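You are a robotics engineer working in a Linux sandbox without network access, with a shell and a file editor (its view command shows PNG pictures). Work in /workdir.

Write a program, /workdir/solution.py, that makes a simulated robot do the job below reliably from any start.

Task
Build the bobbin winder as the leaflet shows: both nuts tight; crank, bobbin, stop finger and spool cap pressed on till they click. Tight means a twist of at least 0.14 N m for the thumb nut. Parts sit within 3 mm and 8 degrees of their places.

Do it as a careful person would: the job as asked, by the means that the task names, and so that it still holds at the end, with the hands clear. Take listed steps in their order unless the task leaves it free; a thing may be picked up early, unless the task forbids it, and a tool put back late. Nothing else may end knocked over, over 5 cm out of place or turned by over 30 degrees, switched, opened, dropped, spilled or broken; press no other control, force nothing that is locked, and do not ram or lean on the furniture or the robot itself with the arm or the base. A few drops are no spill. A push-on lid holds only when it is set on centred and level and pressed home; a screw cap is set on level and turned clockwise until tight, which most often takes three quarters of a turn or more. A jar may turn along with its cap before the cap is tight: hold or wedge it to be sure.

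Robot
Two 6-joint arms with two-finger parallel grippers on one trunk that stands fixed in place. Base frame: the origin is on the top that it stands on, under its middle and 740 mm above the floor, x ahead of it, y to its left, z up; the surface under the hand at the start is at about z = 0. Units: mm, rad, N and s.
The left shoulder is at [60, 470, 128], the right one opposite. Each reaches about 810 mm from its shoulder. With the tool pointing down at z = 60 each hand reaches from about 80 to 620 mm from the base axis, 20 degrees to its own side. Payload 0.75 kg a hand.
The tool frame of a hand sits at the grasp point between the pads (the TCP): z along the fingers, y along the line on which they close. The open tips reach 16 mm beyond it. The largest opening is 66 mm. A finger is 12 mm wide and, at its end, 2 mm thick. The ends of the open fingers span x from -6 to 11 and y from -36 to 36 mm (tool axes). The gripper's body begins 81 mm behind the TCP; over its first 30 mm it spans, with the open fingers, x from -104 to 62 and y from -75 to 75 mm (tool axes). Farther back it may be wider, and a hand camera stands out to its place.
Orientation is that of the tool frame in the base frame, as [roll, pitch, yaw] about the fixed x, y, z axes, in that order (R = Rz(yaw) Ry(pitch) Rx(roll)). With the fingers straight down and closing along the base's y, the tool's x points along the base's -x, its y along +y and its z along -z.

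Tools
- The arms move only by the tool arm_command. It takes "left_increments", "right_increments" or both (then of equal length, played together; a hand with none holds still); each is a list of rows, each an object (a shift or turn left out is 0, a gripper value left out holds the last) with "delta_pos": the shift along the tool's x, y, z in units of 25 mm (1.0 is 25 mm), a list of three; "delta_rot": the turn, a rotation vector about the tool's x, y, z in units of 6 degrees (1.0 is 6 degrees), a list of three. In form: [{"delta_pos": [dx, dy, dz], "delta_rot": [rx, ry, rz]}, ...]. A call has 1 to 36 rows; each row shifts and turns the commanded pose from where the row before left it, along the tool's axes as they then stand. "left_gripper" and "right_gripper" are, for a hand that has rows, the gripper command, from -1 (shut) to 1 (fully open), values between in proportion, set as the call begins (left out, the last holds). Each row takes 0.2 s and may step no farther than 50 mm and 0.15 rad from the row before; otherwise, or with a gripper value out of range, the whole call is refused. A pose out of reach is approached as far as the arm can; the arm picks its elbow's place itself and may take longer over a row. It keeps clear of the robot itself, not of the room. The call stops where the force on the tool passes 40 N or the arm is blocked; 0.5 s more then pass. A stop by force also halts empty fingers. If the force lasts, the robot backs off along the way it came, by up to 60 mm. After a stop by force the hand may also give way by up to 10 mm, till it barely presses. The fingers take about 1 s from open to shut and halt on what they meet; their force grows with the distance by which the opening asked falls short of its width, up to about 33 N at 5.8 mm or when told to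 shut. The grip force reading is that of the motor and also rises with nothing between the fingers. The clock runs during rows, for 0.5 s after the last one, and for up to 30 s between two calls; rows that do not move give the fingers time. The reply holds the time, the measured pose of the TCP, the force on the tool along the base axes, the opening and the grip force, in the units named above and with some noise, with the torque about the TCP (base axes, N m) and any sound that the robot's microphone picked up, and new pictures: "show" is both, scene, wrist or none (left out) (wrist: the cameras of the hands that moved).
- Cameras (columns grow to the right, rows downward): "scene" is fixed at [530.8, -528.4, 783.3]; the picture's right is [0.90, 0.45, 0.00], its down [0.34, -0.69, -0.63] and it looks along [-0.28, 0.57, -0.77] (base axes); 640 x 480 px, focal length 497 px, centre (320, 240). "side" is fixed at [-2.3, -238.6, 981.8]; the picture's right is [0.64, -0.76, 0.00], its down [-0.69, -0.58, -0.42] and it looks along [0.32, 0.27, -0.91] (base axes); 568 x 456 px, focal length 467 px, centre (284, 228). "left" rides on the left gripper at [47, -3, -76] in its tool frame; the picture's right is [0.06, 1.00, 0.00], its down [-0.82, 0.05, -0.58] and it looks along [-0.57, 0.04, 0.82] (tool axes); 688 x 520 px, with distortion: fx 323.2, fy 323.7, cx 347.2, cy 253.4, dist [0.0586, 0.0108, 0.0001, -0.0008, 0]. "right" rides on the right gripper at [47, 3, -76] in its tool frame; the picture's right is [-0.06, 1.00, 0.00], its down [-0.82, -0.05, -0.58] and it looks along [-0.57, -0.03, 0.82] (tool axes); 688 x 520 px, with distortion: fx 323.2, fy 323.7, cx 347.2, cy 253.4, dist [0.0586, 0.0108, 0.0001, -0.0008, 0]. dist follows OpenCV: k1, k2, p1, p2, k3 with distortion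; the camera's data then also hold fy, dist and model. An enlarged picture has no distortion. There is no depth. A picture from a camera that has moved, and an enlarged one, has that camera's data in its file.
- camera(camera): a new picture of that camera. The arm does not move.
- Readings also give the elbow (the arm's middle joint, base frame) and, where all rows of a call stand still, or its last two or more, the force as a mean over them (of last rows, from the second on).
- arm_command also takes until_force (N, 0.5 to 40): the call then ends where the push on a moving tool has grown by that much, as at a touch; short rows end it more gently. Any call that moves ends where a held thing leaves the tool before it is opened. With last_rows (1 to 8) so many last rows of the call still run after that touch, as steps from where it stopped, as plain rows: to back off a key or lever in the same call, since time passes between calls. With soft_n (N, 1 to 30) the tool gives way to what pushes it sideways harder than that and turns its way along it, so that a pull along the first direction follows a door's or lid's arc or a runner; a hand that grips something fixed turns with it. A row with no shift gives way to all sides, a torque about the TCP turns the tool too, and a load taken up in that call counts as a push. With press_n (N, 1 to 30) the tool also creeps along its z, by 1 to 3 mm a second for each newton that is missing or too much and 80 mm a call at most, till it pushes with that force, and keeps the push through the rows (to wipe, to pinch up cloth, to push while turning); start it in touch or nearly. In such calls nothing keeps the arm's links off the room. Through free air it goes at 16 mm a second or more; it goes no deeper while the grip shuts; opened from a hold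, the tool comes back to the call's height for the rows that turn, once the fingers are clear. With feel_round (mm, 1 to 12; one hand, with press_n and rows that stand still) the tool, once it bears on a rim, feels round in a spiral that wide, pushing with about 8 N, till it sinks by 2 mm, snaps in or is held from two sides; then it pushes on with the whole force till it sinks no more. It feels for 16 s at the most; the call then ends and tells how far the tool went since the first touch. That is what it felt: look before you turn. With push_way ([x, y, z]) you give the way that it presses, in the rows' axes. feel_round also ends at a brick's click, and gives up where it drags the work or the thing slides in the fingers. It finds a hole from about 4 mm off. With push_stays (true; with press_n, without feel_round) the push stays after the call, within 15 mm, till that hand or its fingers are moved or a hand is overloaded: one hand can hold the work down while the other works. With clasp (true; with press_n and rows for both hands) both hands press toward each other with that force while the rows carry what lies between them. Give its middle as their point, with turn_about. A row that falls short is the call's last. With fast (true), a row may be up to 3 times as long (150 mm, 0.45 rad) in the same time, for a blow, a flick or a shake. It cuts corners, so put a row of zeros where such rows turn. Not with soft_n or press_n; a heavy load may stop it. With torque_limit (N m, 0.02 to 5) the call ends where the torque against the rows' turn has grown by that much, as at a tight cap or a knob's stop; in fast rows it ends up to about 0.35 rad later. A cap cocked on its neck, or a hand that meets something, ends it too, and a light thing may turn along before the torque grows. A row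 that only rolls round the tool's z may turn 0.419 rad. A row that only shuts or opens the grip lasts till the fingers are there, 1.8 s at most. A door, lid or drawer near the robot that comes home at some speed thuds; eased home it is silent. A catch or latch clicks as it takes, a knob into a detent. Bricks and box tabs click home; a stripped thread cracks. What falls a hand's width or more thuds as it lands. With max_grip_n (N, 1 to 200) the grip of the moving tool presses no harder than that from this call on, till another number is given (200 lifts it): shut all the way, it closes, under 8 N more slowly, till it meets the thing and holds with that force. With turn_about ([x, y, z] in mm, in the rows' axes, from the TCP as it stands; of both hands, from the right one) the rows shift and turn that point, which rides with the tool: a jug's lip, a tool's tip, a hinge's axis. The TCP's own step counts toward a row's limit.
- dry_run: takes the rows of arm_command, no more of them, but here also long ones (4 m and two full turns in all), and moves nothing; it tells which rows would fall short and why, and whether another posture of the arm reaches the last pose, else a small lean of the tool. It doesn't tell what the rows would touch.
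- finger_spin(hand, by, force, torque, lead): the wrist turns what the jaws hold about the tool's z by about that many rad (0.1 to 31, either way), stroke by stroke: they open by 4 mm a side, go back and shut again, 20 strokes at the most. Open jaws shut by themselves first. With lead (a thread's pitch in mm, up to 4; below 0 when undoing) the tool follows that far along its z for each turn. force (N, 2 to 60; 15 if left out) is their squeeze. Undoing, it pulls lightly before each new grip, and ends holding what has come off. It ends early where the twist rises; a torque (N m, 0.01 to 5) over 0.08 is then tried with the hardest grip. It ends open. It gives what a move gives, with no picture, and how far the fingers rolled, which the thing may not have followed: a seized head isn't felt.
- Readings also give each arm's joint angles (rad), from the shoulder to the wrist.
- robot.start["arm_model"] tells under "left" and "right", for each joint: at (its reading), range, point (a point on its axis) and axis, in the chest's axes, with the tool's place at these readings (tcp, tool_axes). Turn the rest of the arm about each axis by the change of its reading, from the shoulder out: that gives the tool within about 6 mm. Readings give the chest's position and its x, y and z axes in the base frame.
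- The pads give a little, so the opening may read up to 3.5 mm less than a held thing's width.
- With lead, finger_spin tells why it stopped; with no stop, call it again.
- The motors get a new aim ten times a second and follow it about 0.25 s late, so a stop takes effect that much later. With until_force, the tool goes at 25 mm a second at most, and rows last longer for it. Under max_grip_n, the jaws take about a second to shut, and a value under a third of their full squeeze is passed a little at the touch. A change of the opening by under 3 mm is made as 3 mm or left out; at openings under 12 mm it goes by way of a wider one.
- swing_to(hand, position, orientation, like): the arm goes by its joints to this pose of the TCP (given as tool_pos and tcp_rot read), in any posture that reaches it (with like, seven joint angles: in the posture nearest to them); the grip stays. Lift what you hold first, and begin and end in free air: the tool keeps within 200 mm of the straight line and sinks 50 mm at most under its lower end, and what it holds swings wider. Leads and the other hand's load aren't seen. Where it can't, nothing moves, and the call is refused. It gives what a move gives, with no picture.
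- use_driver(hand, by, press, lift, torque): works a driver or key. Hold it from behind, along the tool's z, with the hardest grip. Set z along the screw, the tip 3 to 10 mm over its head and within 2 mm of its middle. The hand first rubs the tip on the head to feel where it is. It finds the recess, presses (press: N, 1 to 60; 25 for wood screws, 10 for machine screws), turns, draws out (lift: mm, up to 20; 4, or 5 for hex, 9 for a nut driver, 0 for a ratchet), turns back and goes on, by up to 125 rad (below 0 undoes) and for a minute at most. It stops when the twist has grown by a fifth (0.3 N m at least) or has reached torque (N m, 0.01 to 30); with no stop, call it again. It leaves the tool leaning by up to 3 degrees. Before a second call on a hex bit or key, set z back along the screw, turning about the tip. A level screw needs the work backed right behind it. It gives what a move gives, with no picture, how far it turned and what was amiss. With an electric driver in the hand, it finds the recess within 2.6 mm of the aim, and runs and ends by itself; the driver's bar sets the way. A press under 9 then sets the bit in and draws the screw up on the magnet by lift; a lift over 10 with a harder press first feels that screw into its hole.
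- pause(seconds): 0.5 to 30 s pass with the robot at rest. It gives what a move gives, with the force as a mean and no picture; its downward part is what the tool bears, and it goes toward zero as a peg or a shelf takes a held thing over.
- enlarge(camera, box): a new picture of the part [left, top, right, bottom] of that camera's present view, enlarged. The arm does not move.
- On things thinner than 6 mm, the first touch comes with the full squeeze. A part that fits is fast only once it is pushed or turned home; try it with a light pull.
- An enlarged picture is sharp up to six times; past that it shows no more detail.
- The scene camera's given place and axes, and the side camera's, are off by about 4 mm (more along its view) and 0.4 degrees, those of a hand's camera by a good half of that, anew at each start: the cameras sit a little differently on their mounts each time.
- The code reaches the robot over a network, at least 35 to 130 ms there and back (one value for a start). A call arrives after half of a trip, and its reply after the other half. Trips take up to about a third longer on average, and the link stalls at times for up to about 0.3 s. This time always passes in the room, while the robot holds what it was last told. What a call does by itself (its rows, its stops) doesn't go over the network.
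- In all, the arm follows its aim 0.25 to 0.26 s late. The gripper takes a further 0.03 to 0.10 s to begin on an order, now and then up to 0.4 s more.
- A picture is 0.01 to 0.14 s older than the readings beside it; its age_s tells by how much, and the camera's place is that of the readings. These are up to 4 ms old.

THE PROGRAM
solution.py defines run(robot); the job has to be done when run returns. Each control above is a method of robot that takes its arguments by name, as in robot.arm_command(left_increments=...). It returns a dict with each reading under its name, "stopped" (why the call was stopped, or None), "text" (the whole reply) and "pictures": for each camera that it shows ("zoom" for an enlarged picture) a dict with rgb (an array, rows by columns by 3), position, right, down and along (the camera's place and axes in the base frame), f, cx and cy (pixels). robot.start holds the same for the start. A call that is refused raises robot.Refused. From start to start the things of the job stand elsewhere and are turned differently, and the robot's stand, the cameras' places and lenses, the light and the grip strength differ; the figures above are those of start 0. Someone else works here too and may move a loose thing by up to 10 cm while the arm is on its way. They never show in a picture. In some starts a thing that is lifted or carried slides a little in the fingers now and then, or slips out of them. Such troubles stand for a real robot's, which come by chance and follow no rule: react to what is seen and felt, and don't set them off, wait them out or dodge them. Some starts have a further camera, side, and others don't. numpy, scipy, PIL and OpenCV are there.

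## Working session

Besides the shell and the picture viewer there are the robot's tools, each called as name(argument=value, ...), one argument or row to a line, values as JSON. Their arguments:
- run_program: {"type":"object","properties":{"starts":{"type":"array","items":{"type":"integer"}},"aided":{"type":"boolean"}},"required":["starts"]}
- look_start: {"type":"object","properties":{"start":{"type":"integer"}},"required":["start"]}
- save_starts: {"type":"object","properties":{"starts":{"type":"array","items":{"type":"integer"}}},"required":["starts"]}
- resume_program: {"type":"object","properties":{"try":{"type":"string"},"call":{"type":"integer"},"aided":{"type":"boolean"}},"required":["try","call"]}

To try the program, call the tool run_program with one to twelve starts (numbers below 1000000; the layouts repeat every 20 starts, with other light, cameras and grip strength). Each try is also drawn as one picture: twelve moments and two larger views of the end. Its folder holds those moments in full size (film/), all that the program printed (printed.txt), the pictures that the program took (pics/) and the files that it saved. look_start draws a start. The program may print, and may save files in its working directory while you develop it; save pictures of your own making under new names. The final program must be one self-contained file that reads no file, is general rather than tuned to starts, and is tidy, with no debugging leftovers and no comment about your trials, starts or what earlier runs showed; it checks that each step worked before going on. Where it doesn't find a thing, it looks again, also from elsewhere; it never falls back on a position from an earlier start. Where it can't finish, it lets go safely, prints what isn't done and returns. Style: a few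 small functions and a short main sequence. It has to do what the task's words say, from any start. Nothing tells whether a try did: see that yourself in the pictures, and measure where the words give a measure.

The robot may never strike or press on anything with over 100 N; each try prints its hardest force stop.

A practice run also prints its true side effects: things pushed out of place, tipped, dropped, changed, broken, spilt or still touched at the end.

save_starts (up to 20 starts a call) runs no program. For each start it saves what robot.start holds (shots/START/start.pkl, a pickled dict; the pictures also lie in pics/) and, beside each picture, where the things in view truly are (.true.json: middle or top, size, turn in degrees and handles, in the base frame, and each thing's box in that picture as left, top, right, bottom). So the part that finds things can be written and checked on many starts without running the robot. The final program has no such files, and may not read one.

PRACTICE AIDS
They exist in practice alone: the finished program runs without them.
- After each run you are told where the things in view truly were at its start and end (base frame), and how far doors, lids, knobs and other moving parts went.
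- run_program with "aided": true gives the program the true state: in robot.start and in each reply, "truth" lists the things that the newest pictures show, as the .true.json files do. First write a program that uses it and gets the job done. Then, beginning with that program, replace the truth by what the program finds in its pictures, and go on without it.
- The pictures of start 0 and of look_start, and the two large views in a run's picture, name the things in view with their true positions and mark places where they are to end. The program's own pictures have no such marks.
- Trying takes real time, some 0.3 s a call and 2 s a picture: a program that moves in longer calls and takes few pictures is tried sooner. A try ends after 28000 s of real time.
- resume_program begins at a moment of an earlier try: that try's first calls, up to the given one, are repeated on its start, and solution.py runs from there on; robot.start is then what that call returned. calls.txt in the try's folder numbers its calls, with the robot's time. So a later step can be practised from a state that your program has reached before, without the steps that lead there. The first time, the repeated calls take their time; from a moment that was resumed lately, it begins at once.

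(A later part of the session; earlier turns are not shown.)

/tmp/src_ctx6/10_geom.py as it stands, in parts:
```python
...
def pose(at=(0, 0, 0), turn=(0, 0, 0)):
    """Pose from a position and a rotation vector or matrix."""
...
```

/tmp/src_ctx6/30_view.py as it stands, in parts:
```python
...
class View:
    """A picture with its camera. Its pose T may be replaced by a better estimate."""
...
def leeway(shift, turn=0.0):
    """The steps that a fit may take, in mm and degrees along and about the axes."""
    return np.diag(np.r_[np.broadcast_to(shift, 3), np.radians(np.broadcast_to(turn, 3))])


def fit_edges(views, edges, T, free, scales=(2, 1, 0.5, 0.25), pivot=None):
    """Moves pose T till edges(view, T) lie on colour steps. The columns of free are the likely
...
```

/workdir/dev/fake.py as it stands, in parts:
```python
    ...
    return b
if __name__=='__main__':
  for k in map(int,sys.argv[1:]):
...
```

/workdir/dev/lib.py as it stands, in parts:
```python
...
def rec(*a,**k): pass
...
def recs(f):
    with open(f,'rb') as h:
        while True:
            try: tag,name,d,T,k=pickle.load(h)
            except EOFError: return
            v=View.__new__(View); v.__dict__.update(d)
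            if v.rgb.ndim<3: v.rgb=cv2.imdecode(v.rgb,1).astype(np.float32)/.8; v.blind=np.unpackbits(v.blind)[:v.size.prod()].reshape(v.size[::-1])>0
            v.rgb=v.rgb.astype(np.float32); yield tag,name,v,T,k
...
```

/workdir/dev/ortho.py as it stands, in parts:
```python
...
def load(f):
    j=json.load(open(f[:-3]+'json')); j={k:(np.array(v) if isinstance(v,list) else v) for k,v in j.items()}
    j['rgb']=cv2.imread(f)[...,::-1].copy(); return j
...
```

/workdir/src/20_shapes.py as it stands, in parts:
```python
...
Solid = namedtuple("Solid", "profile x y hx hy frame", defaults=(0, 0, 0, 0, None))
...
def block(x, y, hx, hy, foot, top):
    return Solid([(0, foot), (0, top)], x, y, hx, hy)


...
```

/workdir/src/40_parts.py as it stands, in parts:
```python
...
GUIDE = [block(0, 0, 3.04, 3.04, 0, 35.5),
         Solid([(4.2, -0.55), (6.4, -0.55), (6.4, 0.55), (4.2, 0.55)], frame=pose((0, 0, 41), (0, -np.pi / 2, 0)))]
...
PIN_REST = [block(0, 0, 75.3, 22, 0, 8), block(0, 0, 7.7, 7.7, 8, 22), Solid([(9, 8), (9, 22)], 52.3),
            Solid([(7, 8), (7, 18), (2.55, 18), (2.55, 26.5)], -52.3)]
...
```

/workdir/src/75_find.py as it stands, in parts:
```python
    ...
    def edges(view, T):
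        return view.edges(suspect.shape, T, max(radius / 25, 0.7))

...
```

run_program(
  starts=[68,70,71,73,56,57,58,59,60,61],
)

```text
start 68: the program ran to its end; ended at 1730 s after 1155 calls; force stops 0; side effects: none; picture: runs/038_start68/film.png
truly, at the start (base frame, mm): drive wheel middle [53.0, -250.0, 24.0], turned -92.0 degrees; idler hub middle [-11.0, 125.0, 7.0], turned 114.0 degrees; rubber tyre middle [123.0, 199.0, 5.0], turned -122.0 degrees; spindle middle [165.0, -240.0, 23.0], turned 83.0 degrees; bridge plate middle [273.0, -24.0, 16.0], turned -90.0 degrees; spool pin middle [220.0, 139.0, 49.0], turned -78.0 degrees; felt pad middle [198.0, 241.0, 20.0], turned -78.0 degrees; thread spool middle [314.0, 107.0, 26.0], turned 155.0 degrees; thread guide middle [209.0, 190.0, 32.0], turned -78.0 degrees; thumb nut middle [284.0, -337.0, 7.0], turned 31.0 degrees; thumb nut middle [170.0, -411.0, 7.0], turned 6.0 degrees; crank middle [396.0, -403.0, 8.0], turned 165.0 degrees; bobbin middle [92.0, 315.0, 6.0], turned -126.0 degrees; stop finger middle [324.0, -217.0, 6.0], turned 155.0 degrees; spool cap middle [338.0, -3.0, 6.0], turned -117.0 degrees; leaflet middle [477.0, -64.0, 133.0], turned -89.0 degrees
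truly, at the end (base frame, mm): drive wheel middle [106.0, -126.0, 42.0], turned -106.0 degrees; idler hub middle [105.0, -83.0, 25.0], turned 176.0 degrees; rubber tyre middle [105.0, -83.0, 26.0], turned -139.0 degrees; spindle middle [104.0, -57.0, 41.0], turned 116.0 degrees; bridge plate middle [106.0, -101.0, 38.0], turned -89.0 degrees; spool pin middle [135.0, 15.0, 57.0], turned -90.0 degrees; felt pad middle [135.0, 15.0, 32.0], turned -88.0 degrees; thread spool middle [135.0, 15.0, 60.0], turned 142.0 degrees; thread guide middle [149.0, -18.0, 40.0], turned -89.0 degrees; thumb nut middle [103.0, -29.0, 48.0], turned 21.0 degrees; thumb nut middle [107.0, -171.0, 48.0], turned 53.0 degrees; crank middle [106.0, -142.0, 73.0], turned -88.0 degrees; bobbin middle [104.0, -57.0, 56.0], turned -136.0 degrees; stop finger middle [132.0, -56.0, 56.0], turned -90.0 degrees; spool cap middle [135.0, 15.0, 93.0], turned -100.0 degrees; thread cone middle [500.0, 425.0, 57.0], turned -20.0 degrees
The bobbin winder is built.

start 70: the program ran to its end; ended at 1670 s after 1067 calls; force stops 0; side effects: none; picture: runs/038_start70/film.png
truly, at the start (base frame, mm): drive wheel middle [138.0, -222.0, 24.0], turned 34.0 degrees; idler hub middle [253.0, 251.0, 7.0], turned 134.0 degrees; rubber tyre middle [352.0, 408.0, 5.0], turned 61.0 degrees; spindle middle [332.0, 333.0, 23.0], turned -73.0 degrees; bridge plate middle [393.0, 38.0, 16.0], turned -120.0 degrees; spool pin middle [423.0, 237.0, 49.0], turned -80.0 degrees; felt pad middle [405.0, 339.0, 20.0], turned -80.0 degrees; thread spool middle [103.0, 247.0, 26.0], turned -2.0 degrees; thread guide middle [414.0, 288.0, 32.0], turned -80.0 degrees; thumb nut middle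 [273.0, -317.0, 7.0], turned -127.0 degrees; thumb nut middle [293.0, -208.0, 7.0], turned 41.0 degrees; crank middle [363.0, -310.0, 8.0], turned 177.0 degrees; bobbin middle [184.0, 231.0, 6.0], turned 57.0 degrees; stop finger middle [143.0, -123.0, 6.0], turned 105.0 degrees; spool cap middle [387.0, -85.0, 6.0], turned 35.0 degrees; pin rest middle [414.0, 288.0, 13.0], turned -80.0 degrees
truly, at the end (base frame, mm): drive wheel middle [251.0, -17.0, 42.0], turned 19.0 degrees; idler hub middle [252.0, 27.0, 25.0], turned 91.0 degrees; rubber tyre middle [252.0, 27.0, 26.0], turned -12.0 degrees; spindle middle [252.0, 52.0, 41.0], turned -119.0 degrees; bridge plate middle [252.0, 9.0, 38.0], turned -91.0 degrees; spool pin middle [286.0, 122.0, 57.0], turned -102.0 degrees; felt pad middle [286.0, 122.0, 32.0], turned -150.0 degrees; thread spool middle [286.0, 123.0, 60.0], turned 12.0 degrees; thread guide middle [299.0, 89.0, 40.0], turned -91.0 degrees; thumb nut middle [250.0, -62.0, 48.0], turned -113.0 degrees; thumb nut middle [253.0, 80.0, 48.0], turned 11.0 degrees; crank middle [251.0, -33.0, 73.0], turned -90.0 degrees; bobbin middle [252.0, 52.0, 56.0], turned 41.0 degrees; stop finger middle [280.0, 52.0, 56.0], turned -92.0 degrees; spool cap middle [286.0, 122.0, 93.0], turned 39.0 degrees; pin rest middle [416.0, 288.0, 13.0], turned -80.0 degrees
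The bobbin winder is built.

start 71: the program ran to its end; ended at 1725 s after 1132 calls; force stops 0; side effects: none; picture: runs/038_start71/film.png
truly, at the start (base frame, mm): drive wheel middle [90.0, -244.0, 24.0], turned -91.0 degrees; idler hub middle [290.0, 375.0, 7.0], turned -45.0 degrees; rubber tyre middle [121.0, 211.0, 5.0], turned -144.0 degrees; spindle middle [200.0, 403.0, 23.0], turned -134.0 degrees; bridge plate middle [324.0, 68.0, 16.0], turned -101.0 degrees; spool pin middle [411.0, 136.0, 49.0], turned -92.0 degrees; felt pad middle [415.0, 240.0, 20.0], turned -92.0 degrees; thread spool middle [290.0, 254.0, 26.0], turned 37.0 degrees; thread guide middle [413.0, 188.0, 32.0], turned -92.0 degrees; thumb nut middle [267.0, -144.0, 7.0], turned -52.0 degrees; crank middle [403.0, -162.0, 8.0], turned -131.0 degrees; bobbin middle [124.0, 340.0, 6.0], turned 27.0 degrees; stop finger middle [256.0, -200.0, 6.0], turned -84.0 degrees; spool cap middle [170.0, -156.0, 6.0], turned 10.0 degrees; winder base middle [220.0, 30.0, 29.0], turned -90.0 degrees; bridge rest middle [324.0, 69.0, 6.0], turned -101.0 degrees
truly, at the end (base frame, mm): drive wheel middle [198.0, -28.0, 42.0], turned -104.0 degrees; idler hub middle [197.0, 15.0, 25.0], turned -119.0 degrees; rubber tyre middle [197.0, 15.0, 26.0], turned -159.0 degrees; spindle middle [197.0, 40.0, 41.0], turned -178.0 degrees; bridge plate middle [198.0, -3.0, 38.0], turned -89.0 degrees; spool pin middle [227.0, 113.0, 57.0], turned -101.0 degrees; felt pad middle [227.0, 112.0, 32.0], turned 31.0 degrees; thread spool middle [227.0, 112.0, 60.0], turned 22.0 degrees; thread guide middle [242.0, 79.0, 40.0], turned -89.0 degrees; thumb nut middle [199.0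, -73.0, 48.0], turned -86.0 degrees; thumb nut middle [196.0, 69.0, 48.0], turned 11.0 degrees; crank middle [199.0, -44.0, 73.0], turned -89.0 degrees; bobbin middle [197.0, 40.0, 56.0], turned 12.0 degrees; stop finger middle [224.0, 41.0, 56.0], turned -88.0 degrees; spool cap middle [227.0, 113.0, 93.0], turned 7.0 degrees; pin rest middle [412.0, 186.0, 13.0], turned -93.0 degrees
The bobbin winder is built.

start 73: the program ran to its end; ended at 1732 s after 1069 calls; force stops 0; side effects: none; picture: runs/038_start73/film.png
truly, at the start (base frame, mm): drive wheel middle [83.0, -249.0, 24.0], turned 139.0 degrees; idler hub middle [445.0, -35.0, 7.0], turned -82.0 degrees; spindle middle [242.0, 137.0, 23.0], turned -131.0 degrees; bridge plate middle [335.0, 23.0, 16.0], turned -112.0 degrees; spool pin middle [357.0, 173.0, 49.0], turned -88.0 degrees; felt pad middle [354.0, 277.0, 20.0], turned -88.0 degrees; thread spool middle [420.0, 306.0, 26.0], turned -165.0 degrees; thread guide middle [355.0, 225.0, 32.0], turned -88.0 degrees; thumb nut middle [317.0, -201.0, 7.0], turned -108.0 degrees; thumb nut middle [355.0, -289.0, 7.0], turned -175.0 degrees; crank middle [475.0, -297.0, 8.0], turned 18.0 degrees; bobbin middle [277.0, 230.0, 6.0], turned 36.0 degrees; stop finger middle [166.0, -205.0, 6.0], turned 98.0 degrees; spool cap middle [376.0, -113.0, 6.0], turned -83.0 degrees; pin rest middle [355.0, 225.0, 13.0], turned -88.0 degrees; winder base middle [220.0, -20.0, 29.0], turned -90.0 degrees
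truly, at the end (base frame, mm): drive wheel middle [204.0, -69.0, 42.0], turned 125.0 degrees; idler hub middle [203.0, -26.0, 25.0], turned -7.0 degrees; spindle middle [203.0, -1.0, 41.0], turned -146.0 degrees; bridge plate middle [204.0, -43.0, 38.0], turned -89.0 degrees; spool pin middle [233.0, 71.0, 57.0], turned -103.0 degrees; felt pad middle [234.0, 71.0, 32.0], turned -148.0 degrees; thread spool middle [233.0, 71.0, 60.0], turned 151.0 degrees; thread guide middle [248.0, 39.0, 40.0], turned -89.0 degrees; thumb nut middle [202.0, 28.0, 48.0], turned -90.0 degrees; thumb nut middle [205.0, -114.0, 48.0], turned -155.0 degrees; crank middle [204.0, -85.0, 73.0], turned -89.0 degrees; bobbin middle [203.0, -1.0, 56.0], turned 6.0 degrees; stop finger middle [230.0, 0.0, 56.0], turned -91.0 degrees; spool cap middle [233.0, 71.0, 93.0], turned -54.0 degrees; pin rest middle [357.0, 224.0, 13.0], turned -88.0 degrees; thread cone middle [600.0, 475.0, 57.0], turned -20.0 degrees
idler hub: the fingers missed the idler hub
The bobbin winder is built.

start 56: the program ran to its end; ended at 1847 s after 1241 calls; force stops 0; side effects: none; picture: runs/038_start56/film.png
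truly, at the start (base frame, mm): drive wheel middle [287.0, -237.0, 24.0], turned 40.0 degrees; idler hub middle [54.0, 111.0, 7.0], turned -66.0 degrees; rubber tyre middle [196.0, 537.0, 5.0], turned 62.0 degrees; spindle middle [407.0, 308.0, 23.0], turned 87.0 degrees; bridge plate middle [343.0, 43.0, 16.0], turned -116.0 degrees; spool pin middle [306.0, 260.0, 49.0], turned -105.0 degrees; felt pad middle [334.0, 360.0, 20.0], turned -105.0 degrees; thread spool middle [210.0, 246.0, 26.0], turned -77.0 degrees; thread guide middle [320.0, 310.0, 32.0], turned -105.0 degrees; thumb nut middle [440.0, -180.0, 7.0], turned -65.0 degrees; thumb nut middle [213.0, -212.0, 7.0], turned 54.0 degrees; crank middle [440.0, -13.0, 8.0], turned 53.0 degrees; bobbin middle [429.0, 205.0, 6.0], turned -137.0 degrees; stop finger middle [183.0, -141.0, 6.0], turned 38.0 degrees; spool cap middle [394.0, -110.0, 6.0], turned -108.0 degrees; bridge rest middle [343.0, 44.0, 6.0], turned -116.0 degrees
truly, at the end (base frame, mm): drive wheel middle [203.0, 29.0, 42.0], turned 113.0 degrees; idler hub middle [204.0, 73.0, 25.0], turned -82.0 degrees; rubber tyre middle [203.0, 73.0, 26.0], turned -59.0 degrees; spindle middle [204.0, 98.0, 41.0], turned 41.0 degrees; bridge plate middle [204.0, 54.0, 38.0], turned -91.0 degrees; spool pin middle [237.0, 168.0, 57.0], turned -124.0 degrees; felt pad middle [237.0, 168.0, 32.0], turned 179.0 degrees; thread spool middle [237.0, 168.0, 60.0], turned -77.0 degrees; thread guide middle [250.0, 135.0, 40.0], turned -91.0 degrees; thumb nut middle [204.0, 126.0, 48.0], turned -53.0 degrees; thumb nut middle [203.0, -16.0, 48.0], turned 38.0 degrees; crank middle [203.0, 13.0, 73.0], turned -91.0 degrees; bobbin middle [204.0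, 98.0, 56.0], turned -167.0 degrees; stop finger middle [232.0, 98.0, 56.0], turned -91.0 degrees; spool cap middle [237.0, 168.0, 93.0], turned -65.0 degrees; pin rest middle [324.0, 308.0, 13.0], turned -106.0 degrees
drive wheel: the drive wheel is not where it was
stop finger: the fingers did not get to the stop finger
The bobbin winder is built.

start 57: the program ran to its end; ended at 1149 s after 735 calls; force stops 0; side effects: none; picture: runs/038_start57/film.png
truly, at the start (base frame, mm): drive wheel middle [250.0, -286.0, 24.0], turned 59.0 degrees; idler hub middle [433.0, 114.0, 7.0], turned 17.0 degrees; rubber tyre middle [209.0, 312.0, 5.0], turned -79.0 degrees; spindle middle [81.0, 259.0, 23.0], turned 59.0 degrees; bridge plate middle [324.0, 66.0, 16.0], turned -80.0 degrees; spool pin middle [338.0, 198.0, 49.0], turned -91.0 degrees; felt pad middle [340.0, 302.0, 20.0], turned -91.0 degrees; thread spool middle [165.0, 249.0, 26.0], turned -14.0 degrees; thread guide middle [339.0, 250.0, 32.0], turned -91.0 degrees; thumb nut middle [284.0, -217.0, 7.0], turned -43.0 degrees; thumb nut middle [328.0, -141.0, 7.0], turned -67.0 degrees; crank middle [410.0, -10.0, 8.0], turned 132.0 degrees; bobbin middle [426.0, 271.0, 6.0], turned 7.0 degrees; stop finger middle [77.0, 11.0, 6.0], turned -61.0 degrees; spool cap middle [434.0, -134.0, 6.0], turned -43.0 degrees; pin rest middle [339.0, 250.0, 13.0], turned -91.0 degrees
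truly, at the end (base frame, mm): drive wheel middle [202.0, 29.0, 42.0], turned 87.0 degrees; idler hub middle [202.0, 72.0, 25.0], turned -26.0 degrees; rubber tyre middle [202.0, 72.0, 26.0], turned -124.0 degrees; spindle middle [203.0, 97.0, 41.0], turned 72.0 degrees; bridge plate middle [203.0, 54.0, 38.0], turned -91.0 degrees; spool pin middle [338.0, 198.0, 49.0], turned -91.0 degrees; felt pad middle [340.0, 302.0, 20.0], turned -91.0 degrees; thread spool middle [165.0, 249.0, 26.0], turned -14.0 degrees; thread guide middle [339.0, 250.0, 32.0], turned -91.0 degrees; thumb nut middle [201.0, -16.0, 48.0], turned -42.0 degrees; thumb nut middle [203.0, 126.0, 48.0], turned -45.0 degrees; crank middle [427.0, -58.0, 8.0], turned 133.0 degrees; bobbin middle [203.0, 97.0, 56.0], turned -26.0 degrees; stop finger middle [77.0, 11.0, 6.0], turned -61.0 degrees; spool cap middle [434.0, -134.0, 6.0], turned -43.0 degrees; pin rest middle [339.0, 250.0, 13.0], turned -91.0 degrees
crank: the crank is not where it was
Stopped: the crank is out of reach
Not fitted: crank, stop finger, thread guide, spool pin, felt pad, thread spool, spool cap

start 58: the program ran to its end; ended at 1814 s after 1177 calls; force stops 0; side effects: none; picture: runs/038_start58/film.png
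truly, at the start (base frame, mm): drive wheel middle [311.0, -199.0, 24.0], turned 116.0 degrees; idler hub middle [87.0, 213.0, 7.0], turned 146.0 degrees; rubber tyre middle [220.0, 285.0, 5.0], turned 114.0 degrees; spindle middle [457.0, 310.0, 23.0], turned -71.0 degrees; bridge plate middle [318.0, -29.0, 16.0], turned -93.0 degrees; spool pin middle [337.0, 102.0, 49.0], turned -99.0 degrees; felt pad middle [353.0, 204.0, 20.0], turned -99.0 degrees; thread spool middle [224.0, 410.0, 26.0], turned 107.0 degrees; thread guide middle [345.0, 153.0, 32.0], turned -99.0 degrees; thumb nut middle [216.0, -354.0, 7.0], turned -35.0 degrees; thumb nut middle [398.0, -192.0, 7.0], turned -36.0 degrees; crank middle [155.0, -222.0, 8.0], turned 125.0 degrees; bobbin middle [508.0, 280.0, 6.0], turned 28.0 degrees; stop finger middle [403.0, -19.0, 6.0], turned 121.0 degrees; spool cap middle [446.0, -291.0, 6.0], turned 110.0 degrees; bridge rest middle [318.0, -28.0, 6.0], turned -93.0 degrees
truly, at the end (base frame, mm): drive wheel middle [203.0, -72.0, 42.0], turned 148.0 degrees; idler hub middle [201.0, -28.0, 25.0], turned 141.0 degrees; rubber tyre middle [201.0, -28.0, 26.0], turned 72.0 degrees; spindle middle [200.0, -3.0, 41.0], turned -144.0 degrees; bridge plate middle [202.0, -46.0, 38.0], turned -88.0 degrees; spool pin middle [229.0, 70.0, 57.0], turned -127.0 degrees; felt pad middle [229.0, 70.0, 32.0], turned -147.0 degrees; thread spool middle [229.0, 69.0, 60.0], turned 50.0 degrees; thread guide middle [244.0, 37.0, 40.0], turned -85.0 degrees; thumb nut middle [205.0, -117.0, 48.0], turned -55.0 degrees; thumb nut middle [199.0, 25.0, 48.0], turned -17.0 degrees; crank middle [203.0, -87.0, 73.0], turned -87.0 degrees; bobbin middle [200.0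, -3.0, 56.0], turned 62.0 degrees; stop finger middle [227.0, -1.0, 56.0], turned -91.0 degrees; spool cap middle [229.0, 70.0, 93.0], turned 34.0 degrees; pin rest middle [352.0, 147.0, 13.0], turned -99.0 degrees
thread guide: the fingers did not get to the thread guide
thread guide: the fingers did not get to the thread guide
thread guide: the thread guide is not where it was
The bobbin winder is built.

start 59: the program ran to its end; ended at 1866 s after 1177 calls; force stops 0; side effects: none; picture: runs/038_start59/film.png
truly, at the start (base frame, mm): drive wheel middle [78.0, -255.0, 24.0], turned 153.0 degrees; idler hub middle [443.0, 161.0, 7.0], turned 19.0 degrees; rubber tyre middle [83.0, 211.0, 5.0], turned 174.0 degrees; spindle middle [384.0, 211.0, 23.0], turned -7.0 degrees; bridge plate middle [396.0, 1.0, 16.0], turned -101.0 degrees; spool pin middle [312.0, 248.0, 49.0], turned -70.0 degrees; felt pad middle [276.0, 346.0, 20.0], turned -70.0 degrees; thread spool middle [499.0, 312.0, 26.0], turned -140.0 degrees; thread guide middle [294.0, 297.0, 32.0], turned -70.0 degrees; thumb nut middle [487.0, -14.0, 7.0], turned -80.0 degrees; thumb nut middle [186.0, -102.0, 7.0], turned -166.0 degrees; crank middle [267.0, -262.0, 8.0], turned 21.0 degrees; bobbin middle [379.0, 439.0, 6.0], turned -30.0 degrees; stop finger middle [246.0, -145.0, 6.0], turned -30.0 degrees; spool cap middle [292.0, -374.0, 6.0], turned 16.0 degrees; winder base middle [270.0, 30.0, 29.0], turned -90.0 degrees
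truly, at the end (base frame, mm): drive wheel middle [249.0, -19.0, 42.0], turned 120.0 degrees; idler hub middle [250.0, 24.0, 25.0], turned -17.0 degrees; rubber tyre middle [250.0, 24.0, 26.0], turned -176.0 degrees; spindle middle [251.0, 49.0, 41.0], turned -37.0 degrees; bridge plate middle [250.0, 7.0, 38.0], turned -91.0 degrees; spool pin middle [284.0, 120.0, 57.0], turned -85.0 degrees; felt pad middle [284.0, 120.0, 32.0], turned 59.0 degrees; thread spool middle [284.0, 120.0, 60.0], turned 167.0 degrees; thread guide middle [297.0, 86.0, 40.0], turned -92.0 degrees; thumb nut middle [251.0, 77.0, 48.0], turned -164.0 degrees; thumb nut middle [249.0, -65.0, 48.0], turned 151.0 degrees; crank middle [249.0, -35.0, 73.0], turned -91.0 degrees; bobbin middle [251.0, 49.0, 56.0], turned -104.0 degrees; stop finger middle [278.0, 48.0, 56.0], turned -88.0 degrees; spool cap middle [284.0, 120.0, 93.0], turned -121.0 degrees; pin rest middle [294.0, 296.0, 13.0], turned -70.0 degrees
thumb nut: out of reach
The bobbin winder is built.

start 60: the program ran to its end; ended at 1707 s after 1072 calls; force stops 0; side effects: none; picture: runs/038_start60/film.png
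truly, at the start (base frame, mm): drive wheel middle [409.0, -213.0, 24.0], turned -56.0 degrees; idler hub middle [338.0, 364.0, 7.0], turned 83.0 degrees; rubber tyre middle [362.0, 229.0, 5.0], turned -157.0 degrees; spindle middle [430.0, 352.0, 23.0], turned 24.0 degrees; bridge plate middle [338.0, -53.0, 16.0], turned -100.0 degrees; spool pin middle [296.0, 150.0, 49.0], turned -89.0 degrees; felt pad middle [294.0, 254.0, 20.0], turned -89.0 degrees; thread spool middle [203.0, 394.0, 26.0], turned -97.0 degrees; thread guide middle [295.0, 202.0, 32.0], turned -89.0 degrees; thumb nut middle [481.0, -251.0, 7.0], turned 100.0 degrees; thumb nut middle [267.0, -340.0, 7.0], turned 145.0 degrees; crank middle [185.0, -277.0, 8.0], turned 6.0 degrees; bobbin middle [325.0, 68.0, 6.0], turned 76.0 degrees; stop finger middle [277.0, -193.0, 6.0], turned -72.0 degrees; spool cap middle [59.0, -181.0, 6.0], turned -130.0 degrees; pin rest middle [295.0, 202.0, 13.0], turned -89.0 degrees
truly, at the end (base frame, mm): drive wheel middle [204.0, -69.0, 42.0], turned -8.0 degrees; rubber tyre middle [203.0, -26.0, 26.0], turned 161.0 degrees; bridge plate middle [204.0, -43.0, 38.0], turned -89.0 degrees; spool pin middle [233.0, 71.0, 57.0], turned -101.0 degrees; felt pad middle [233.0, 71.0, 32.0], turned -134.0 degrees; thread spool middle [233.0, 71.0, 60.0], turned -141.0 degrees; thread guide middle [248.0, 38.0, 40.0], turned -89.0 degrees; thumb nut middle [202.0, 27.0, 48.0], turned 86.0 degrees; thumb nut middle [205.0, -114.0, 48.0], turned 163.0 degrees; crank middle [204.0, -85.0, 73.0], turned -89.0 degrees; bobbin middle [203.0, -1.0, 56.0], turned 62.0 degrees; stop finger middle [230.0, 0.0, 56.0], turned -89.0 degrees; spool cap middle [233.0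, 71.0, 93.0], turned -144.0 degrees; pin rest middle [296.0, 199.0, 13.0], turned -89.0 degrees; bridge rest middle [339.0, -52.0, 6.0], turned -100.0 degrees; winder base middle [217.0, -24.0, 29.0], turned -89.0 degrees
The bobbin winder is built.

start 61: the program ran to its end; ended at 1965 s after 1287 calls; force stops 0; side effects: none; picture: runs/038_start61/film.png
truly, at the start (base frame, mm): drive wheel middle [405.0, -365.0, 24.0], turned -83.0 degrees; idler hub middle [133.0, 292.0, 7.0], turned 68.0 degrees; rubber tyre middle [193.0, 203.0, 5.0], turned -76.0 degrees; spindle middle [443.0, 161.0, 23.0], turned -126.0 degrees; bridge plate middle [366.0, 75.0, 16.0], turned -88.0 degrees; spool pin middle [347.0, 249.0, 49.0], turned -85.0 degrees; felt pad middle [338.0, 353.0, 20.0], turned -85.0 degrees; thread spool middle [440.0, 271.0, 26.0], turned -18.0 degrees; thread guide middle [343.0, 301.0, 32.0], turned -85.0 degrees; thumb nut middle [106.0, -141.0, 7.0], turned 42.0 degrees; thumb nut middle [427.0, -126.0, 7.0], turned 151.0 degrees; crank middle [459.0, -55.0, 8.0], turned -8.0 degrees; bobbin middle [467.0, -3.0, 6.0], turned -31.0 degrees; stop finger middle [242.0, -160.0, 6.0], turned -108.0 degrees; spool cap middle [331.0, -250.0, 6.0], turned -41.0 degrees; bridge rest middle [366.0, 76.0, 6.0], turned -88.0 degrees
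truly, at the end (base frame, mm): drive wheel middle [252.0, -13.0, 42.0], turned -38.0 degrees; idler hub middle [252.0, 30.0, 25.0], turned 51.0 degrees; rubber tyre middle [252.0, 30.0, 26.0], turned -103.0 degrees; spindle middle [252.0, 55.0, 41.0], turned -154.0 degrees; bridge plate middle [253.0, 13.0, 38.0], turned -90.0 degrees; spool pin middle [284.0, 126.0, 57.0], turned -103.0 degrees; felt pad middle [284.0, 126.0, 32.0], turned -144.0 degrees; thread spool middle [284.0, 126.0, 60.0], turned -46.0 degrees; thread guide middle [298.0, 93.0, 40.0], turned -91.0 degrees; thumb nut middle [252.0, -58.0, 48.0], turned 16.0 degrees; thumb nut middle [252.0, 84.0, 48.0], turned 86.0 degrees; crank middle [252.0, -29.0, 73.0], turned -90.0 degrees; bobbin middle [252.0, 55.0, 56.0], turned 0.0 degrees; stop finger middle [280.0, 55.0, 56.0], turned -88.0 degrees; spool cap middle [284.0, 126.0, 93.0], turned 5.0 degrees; pin rest middle [346.0, 298.0, 13.0], turned -84.0 degrees
crank: stopped in row 7 (right hand): the held thing left the tool; the commanded pose is now the measured one
crank: stopped in row 6 (right hand): the held thing left the tool; the commanded pose is now the measured one
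The bobbin winder is built.
```

```bash
cd /workdir; tail -25 runs/038_start57/log.txt | cut -c1-220; echo; grep -n -B8 -A6 TROUBLE runs/038_start58/log.txt | cut -c1-200 | head -70
```

```text
CHECKPOINT 6 663 clock 1043.9 11:51:35 cpu 121
PLAN bobbin left 663 seated yaw 315 285 lean -0
  seen 668 [ 0.45 -2.48 -0.72 -0.46 -0.66  0.  ] score 0.64 share 0.79
  grasp [-0.39 -0.28  1.44  0.02 -0.16 -0.3 ] width 19.2
  held 682 [ 0.19 -0.03 -0.45  0.05 -0.74 -0.  ] tilt 0.5 share 0.81 0.80 pinch [ 2.92 -0.01 12.26]
  base 683 [-0.24 -0.   -0.07 -0.18  0.12 -0.14] share 0.77
  mate spindle [-0.59  0.19 -0.01] share 0.77
   engage True 690 [-0.42  0.15 -3.19  0.22  0.03 -0.54] F [-2.8  6.   0.3] w 19.2
   down lead 13.0 691 [  0.19  -1.08 -12.55   0.08   0.21   0.09] F [ 0.5 -1.4  5. ] w 19.2
  base 698 [-0.17 -0.14  0.04 -0.31  0.04 -0.06] share 0.76
  inspect 699 [-0.24 -0.06  0.34 -0.51 -0.44 -0.  ] score 0.77 share 0.86
      press z 62.8 [-0.8  2.7 10.1] [ -0.83 -12.35  -0.92  -2.11  -3.83   3.81] 8.4
   call 706 arm_command | clock: 1104.2 / left joints allow a turn about the tool's z of: [2.793, -3.142] / heard: snap
      press z 61.8 [ 2.1 -7.9 21. ] [ -0.91 -21.77 -10.61  -2.45  -4.93   3.93] 8.4
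  base 712 [ 0.19 -0.19 -0.03 -0.04  0.16  0.06] share 0.76
  inspect 713 [-0.27 -0.16 -1.   -0.76 -0.5  -0.  ] score 0.66 share 0.85
CHECKPOINT 7 713 clock 1109.5 11:53:04 cpu 128
   dry 714 every row is in reach
   dry 715 every row is in reach
PLAN crank left 715 [240.  260.    8.8] yaw 223 223 lean 90
  seen 720 [-5.21  1.67  2.88  0.79 -0.41  0.67] score 0.15 share 0.03
TROUBLE 720 the crank is not where it was (array([405.23,   6.42,  29.53]), 25.5)
  found crank 0.57 [429.22 -78.18   9.04] tilt 88
FAILED 730 the crank is out of reach
END 1149.4

220-      press z 62.2 [-1.1 -3.8 13. ] [ -0.87 -22.1   -7.44  -4.08  -3.34   1.74] 7.8
221-   call 904 arm_command | clock: 1413.0 / right joints allow a turn about the tool's z of: [5.061, -1.047] / heard: snap
222-      press z 61.3 [ 4.8 11.9 25. ] [ -2.04 -31.83 -10.24  -5.01  -9.26   1.23] 8.1
223-  base 910 [-0.18 -0.05  0.25  0.05  0.56 -0.03] share 0.71
224-  inspect 911 [-0.26  0.12  0.31 -0.07  0.09 -2.65] score 0.85 share 0.87
225-CHECKPOINT 9 911 clock 1418.4 11:58:24 cpu 167
226-PLAN thread guide left 911 seated yaw 350 0 lean -0
227-  seen 918 [-2.78 -4.58  0.4   0.85 -0.06  3.56] score 0.54 share 0.48
228:TROUBLE 923 the fingers did not get to the thread guide (array([349.52, 140.49,  44.91]), 17.1)
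229-PLAN thread guide left 926 seated yaw 354 0 lean -0
230-  seen 932 [ 6.74 11.38 -1.42  0.46 -0.02  3.86] score 0.54 share 0.35
231:TROUBLE 939 the fingers did not get to the thread guide (array([359.18, 150.99,  55.6 ]), 17.1)
232-PLAN thread guide left 942 seated yaw 358 180 lean -0
233-  seen 947 [13.37 12.18 -2.46 -0.16  0.03  4.22] score 0.49 share 0.09
234:TROUBLE 947 the thread guide is not where it was (array([351.18, 156.96,  55.64]), 17.1)
235-  found pin rest 0.66 [354.2  144.78  -2.13] tilt 0
236-PLAN thread guide left 955 seated yaw 171 180 lean -0
237-  seen 960 [ 2.01 -1.77  3.07 -0.86  0.06  2.99] score 0.41 share 0.67
238-  grasp [-0.79  0.96 -1.05  0.17  0.05  0.2 ] width 4.7
239-  held 971 [-3.59 -0.17 -0.31 -0.15 -4.61  2.57] tilt 4.6 share 0.76 0.46 pinch [ 2.19 -0.21  9.92]
240-  base 972 [-0.57 -0.49  0.03 -0.27 -0.12 -0.12] share 0.70
```

View /workdir/runs/038_start57/film.png

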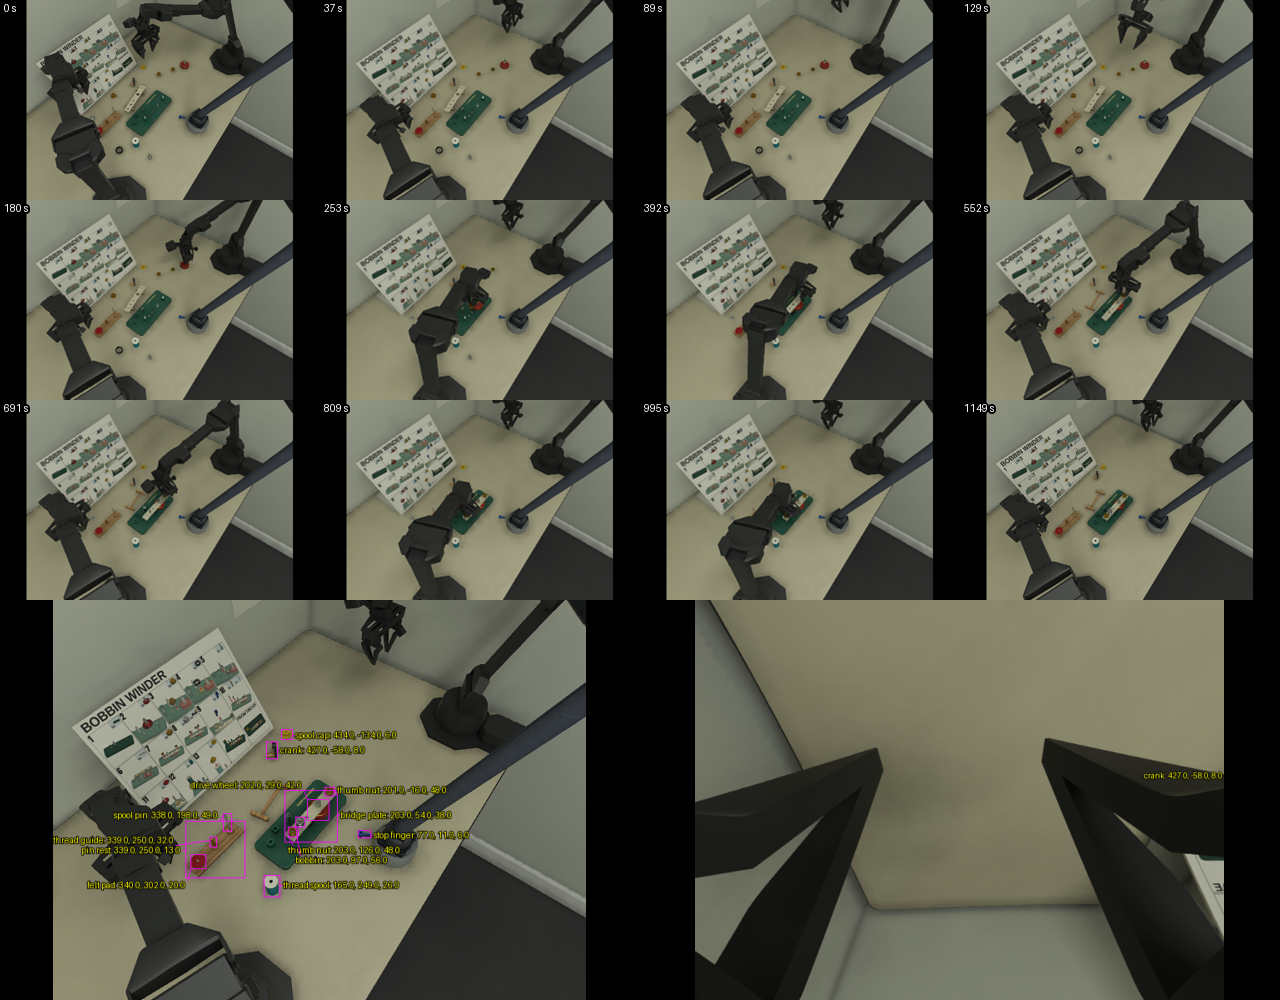

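```bash
cd /workdir; cat dev/lib.py | head -60; cat dev/pics.py; python3 -W ignore - <<'EOF'
import cv2,numpy as np
ims=[cv2.imread(f'runs/038_start58/{n}_seen.jpg') for n in('0918','0932','0947','0960')]
cv2.imwrite('/tmp/a.png',np.vstack([np.hstack(ims[:2]),np.hstack(ims[2:])]))
EOF
```

```text
import glob as _g, sys, pickle, os, time
for _f in sorted(_g.glob('/workdir/src/*.py')): exec(compile(open(_f).read(),_f,'exec'))
np.set_printoptions(precision=2, suppress=True, linewidth=200)
DEG=np.array([1,1,1,57.3,57.3,57.3])
def overlay(view,rowsets,scale=1,box=None,gamma=.8):
    im=(255*np.clip(view.rgb/190,0,1)**gamma).astype(np.uint8)[...,::-1].copy()
    im[view.blind,0]=np.minimum(im[view.blind,0].astype(int)+50,255)
    o=np.zeros(2)
    if box is not None: im=im[max(box[1],0):box[3],max(box[0],0):box[2]]; o=np.maximum(box[:2],0)
    im=cv2.resize(im,None,fx=scale,fy=scale,interpolation=cv2.INTER_CUBIC)
    for rows,col in zip(rowsets,[(255,0,255),(0,255,255),(255,255,0),(0,0,255)]*9):
        for p in view.pixels(rows[:,:3]): cv2.circle(im,tuple((((p-o+.5)*scale-.5)*16).astype(int)),11,col,-1,cv2.LINE_AA,4)
    return im

def log(*a): print(*a)
def rec(*a,**k): pass
def save(*a,**k): pass
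JL=[]; SIGHTS=[]
def recs(f):
    with open(f,'rb') as h:
        while True:
            try: tag,name,d,T,k=pickle.load(h)
            except EOFError: return
            v=View.__new__(View); v.__dict__.update(d)
            if v.rgb.ndim<3: v.rgb=cv2.imdecode(v.rgb,1).astype(np.float32)/.8; v.blind=np.unpackbits(v.blind)[:v.size.prod()].reshape(v.size[::-1])>0
            v.rgb=v.rgb.astype(np.float32); yield tag,name,v,T,k
TRUTH=pickle.load(open('/workdir/dev/truth20.pkl','rb'))
def load_cp(path):
    class U(pickle.Unpickler):
        def find_class(s,m,n): return globals()[n] if m=='devmod' else super().find_class(m,n)
    b=U(open(path,'rb')).load()[0]
    for p,new in zip(b.parts,kit()): p.__dict__.update({k:v for k,v in new.__dict__.items() if k not in('T','fitted','moves','rest')})
    for r,sh in zip(b.rests,(PLATE_REST,PIN_REST)): r.shape=sh
    for a in b.arms: a.spin=np.sign(a.axes[5]@a.tool[:3,2]); a.adrift=False
    return b
def sheet(tiles,cols,w=172,out='/tmp/m.png',labels=None):
    h=w*520//688; tiles=[cv2.resize(t,(w,h),interpolation=cv2.INTER_AREA) for t in tiles]
    for t,l in zip(tiles,labels or []): cv2.putText(t,str(l),(2,11),0,.38,(255,0,255),1)
    while len(tiles)%cols: tiles.append(tiles[0]*0)
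    cv2.imwrite(out,np.vstack([np.hstack(tiles[i:i+cols]) for i in range(0,len(tiles),cols)]))
VERBOSE=0
"""pics.py run cols width from to kinds: sheet of a run's overlays"""
exec(open('dev/lib.py').read())
tiles=[];lab=[]
for spec in sys.argv[3:]:
    s,a,b,*kinds=spec.split(':'); d=sorted(_g.glob(f'runs/*_start{s}'))[-1] if '_' not in s else 'runs/'+s
    for f in sorted(_g.glob(d+'/*.jpg')):
        n,k=os.path.basename(f)[:-4].split('_')
        if int(a)<=int(n)<=int(b) and (not kinds or k in kinds): tiles.append(cv2.imread(f)); lab.append(f'{s} {n} {k}')
sheet(tiles,int(sys.argv[1]),int(sys.argv[2]),labels=lab)
```

View /tmp/a.png

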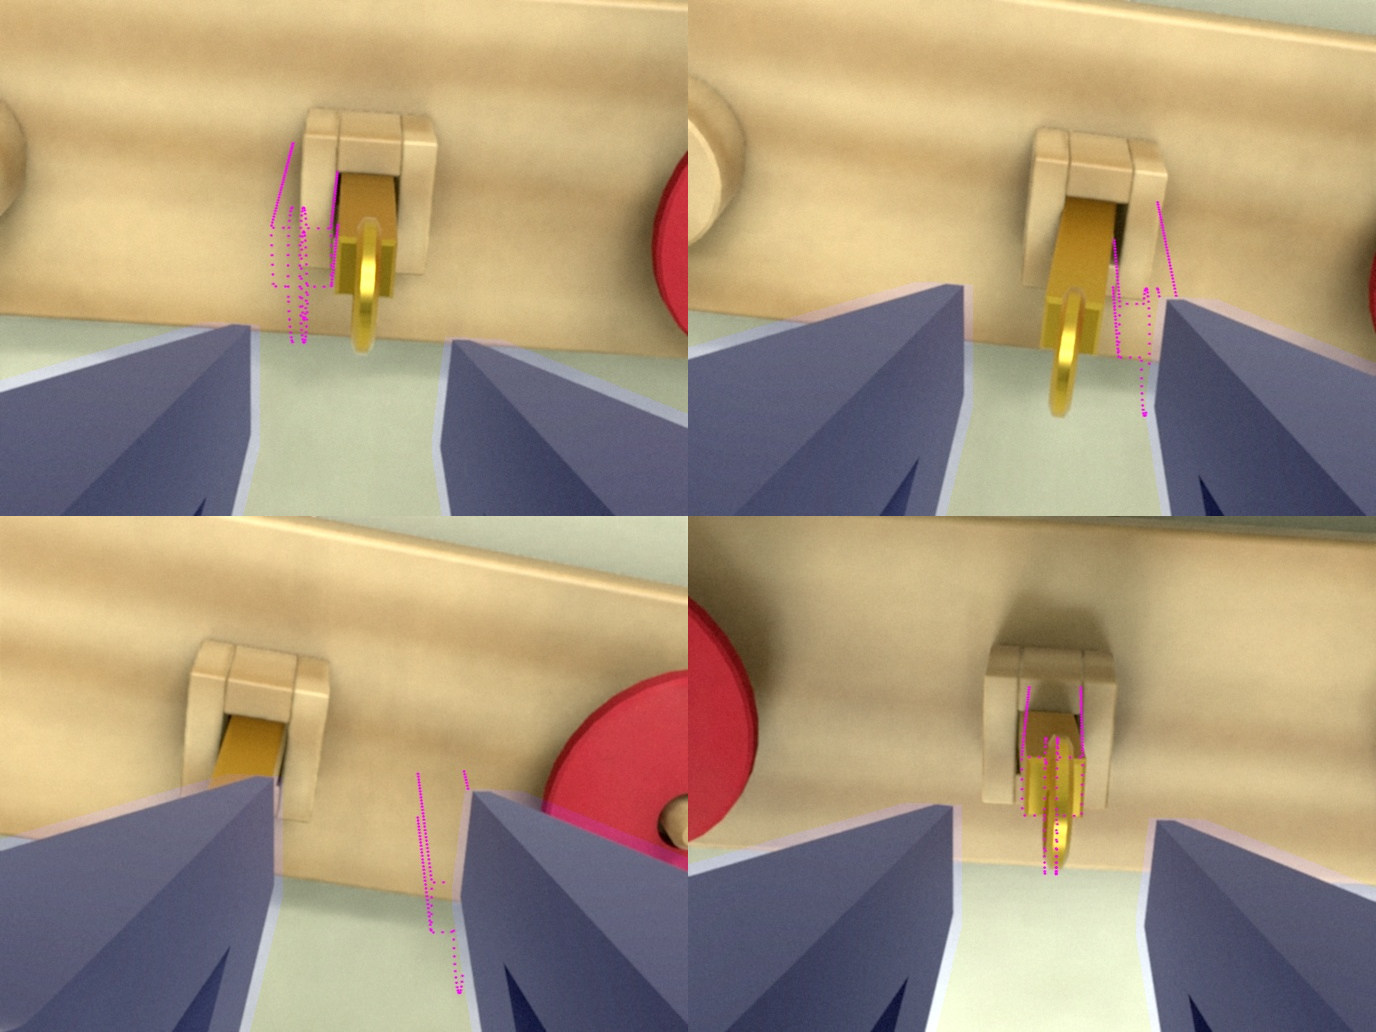

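```bash
cd /workdir; export OMP_NUM_THREADS=1; cat > /tmp/t1.py <<'EOF'
exec(open('dev/lib.py').read())
out=[]
for d in sorted(_g.glob('runs/03[38]_start*')):
    if not os.path.exists(d+'/rec.pkl'): continue
    for tag,name,v,T,k in recs(d+'/rec.pkl'):
        if name=='thread guide' and tag in('seen','held','insp'):
            v.rgb=v.rgb.astype(np.float16); out.append((d[-2:],tag,v.__dict__,T,k))
pickle.dump(out,open('/tmp/guide.pkl','wb')); print(len(out))
EOF
time python3 -W ignore /tmp/t1.py; cat > /tmp/t2.py <<'EOF'
exec(open('dev/lib.py').read())
D=[]
for s,tag,d,T,k in pickle.load(open('/tmp/guide.pkl','rb')):
    v=View.__new__(View); v.__dict__.update(d); v.rgb=v.rgb.astype(np.float32); D.append((s,tag,v,T,k))
def torus(R,r,z,top=35.5,h=3.04):
    a=np.radians(np.arange(0,331,30))
    return [block(0,0,h,h,0,top),Solid([(R+r*np.sin(x),-r*np.cos(x)) for x in a],frame=pose((0,0,z),(0,-np.pi/2,0)))]
def ev(shape):
    r={'seen':[],'held':[],'insp':[]}
    for s,tag,v,T,k in D:
        if s=='58' and tag=='seen': continue
        others=[(PIN_REST,T@pose((0,0,-8)))] if tag=='seen' else [([block(0,0,7.3,7.3,0,14)],T)] if tag=='insp' else []
        f=fit_edges([v],lambda v,T:v.edges(shape,T,.5,others),T,leeway(1,2),(.5,.25,.12)); r[tag].append(f.share)
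    return {k:(round(np.mean(x),3),round(min(x),2)) for k,x in r.items()}
if __name__=='__main__':
  print('old',ev(GUIDE))
  for R,r,z in[(5.3,1.1,41),(5.5,1.1,41),(5.5,1.2,41),(5.3,1.2,41),(5.5,1,41),(5.5,1.2,41.4),(5.5,1.2,40.6),(5.7,1.2,41.2)]: print(R,r,z,ev(torus(R,r,z)),flush=True)
EOF
time python3 -W ignore /tmp/t2.py
```

```text
57
old {'seen': (np.float64(0.823), np.float64(0.75)), 'held': (np.float64(0.856), np.float64(0.77)), 'insp': (np.float64(0.803), np.float64(0.63))}
5.3 1.1 41 {'seen': (np.float64(0.793), np.float64(0.71)), 'held': (np.float64(0.853), np.float64(0.81)), 'insp': (np.float64(0.784), np.float64(0.59))}
5.5 1.1 41 {'seen': (np.float64(0.789), np.float64(0.69)), 'held': (np.float64(0.851), np.float64(0.81)), 'insp': (np.float64(0.781), np.float64(0.61))}
5.5 1.2 41 {'seen': (np.float64(0.776), np.float64(0.69)), 'held': (np.float64(0.835), np.float64(0.78)), 'insp': (np.float64(0.769), np.float64(0.63))}
5.3 1.2 41 {'seen': (np.float64(0.784), np.float64(0.7)), 'held': (np.float64(0.838), np.float64(0.78)), 'insp': (np.float64(0.775), np.float64(0.61))}
5.5 1 41 {'seen': (np.float64(0.8), np.float64(0.69)), 'held': (np.float64(0.845), np.float64(0.8)), 'insp': (np.float64(0.788), np.float64(0.63))}
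5.5 1.2 41.4 {'seen': (np.float64(0.772), np.float64(0.69)), 'held': (np.float64(0.837), np.float64(0.82)), 'insp': (np.float64(0.763), np.float64(0.62))}
5.5 1.2 40.6 {'seen': (np.float64(0.787), np.float64(0.69)), 'held': (np.float64(0.838), np.float64(0.77)), 'insp': (np.float64(0.776), np.float64(0.63))}
5.7 1.2 41.2 {'seen': (np.float64(0.768), np.float64(0.68)), 'held': (np.float64(0.827), np.float64(0.78)), 'insp': (np.float64(0.755), np.float64(0.61))}
real	0m21.847s
user	0m18.805s
sys	0m2.908s

real	0m10.746s
user	0m10.301s
sys	0m0.440s
```

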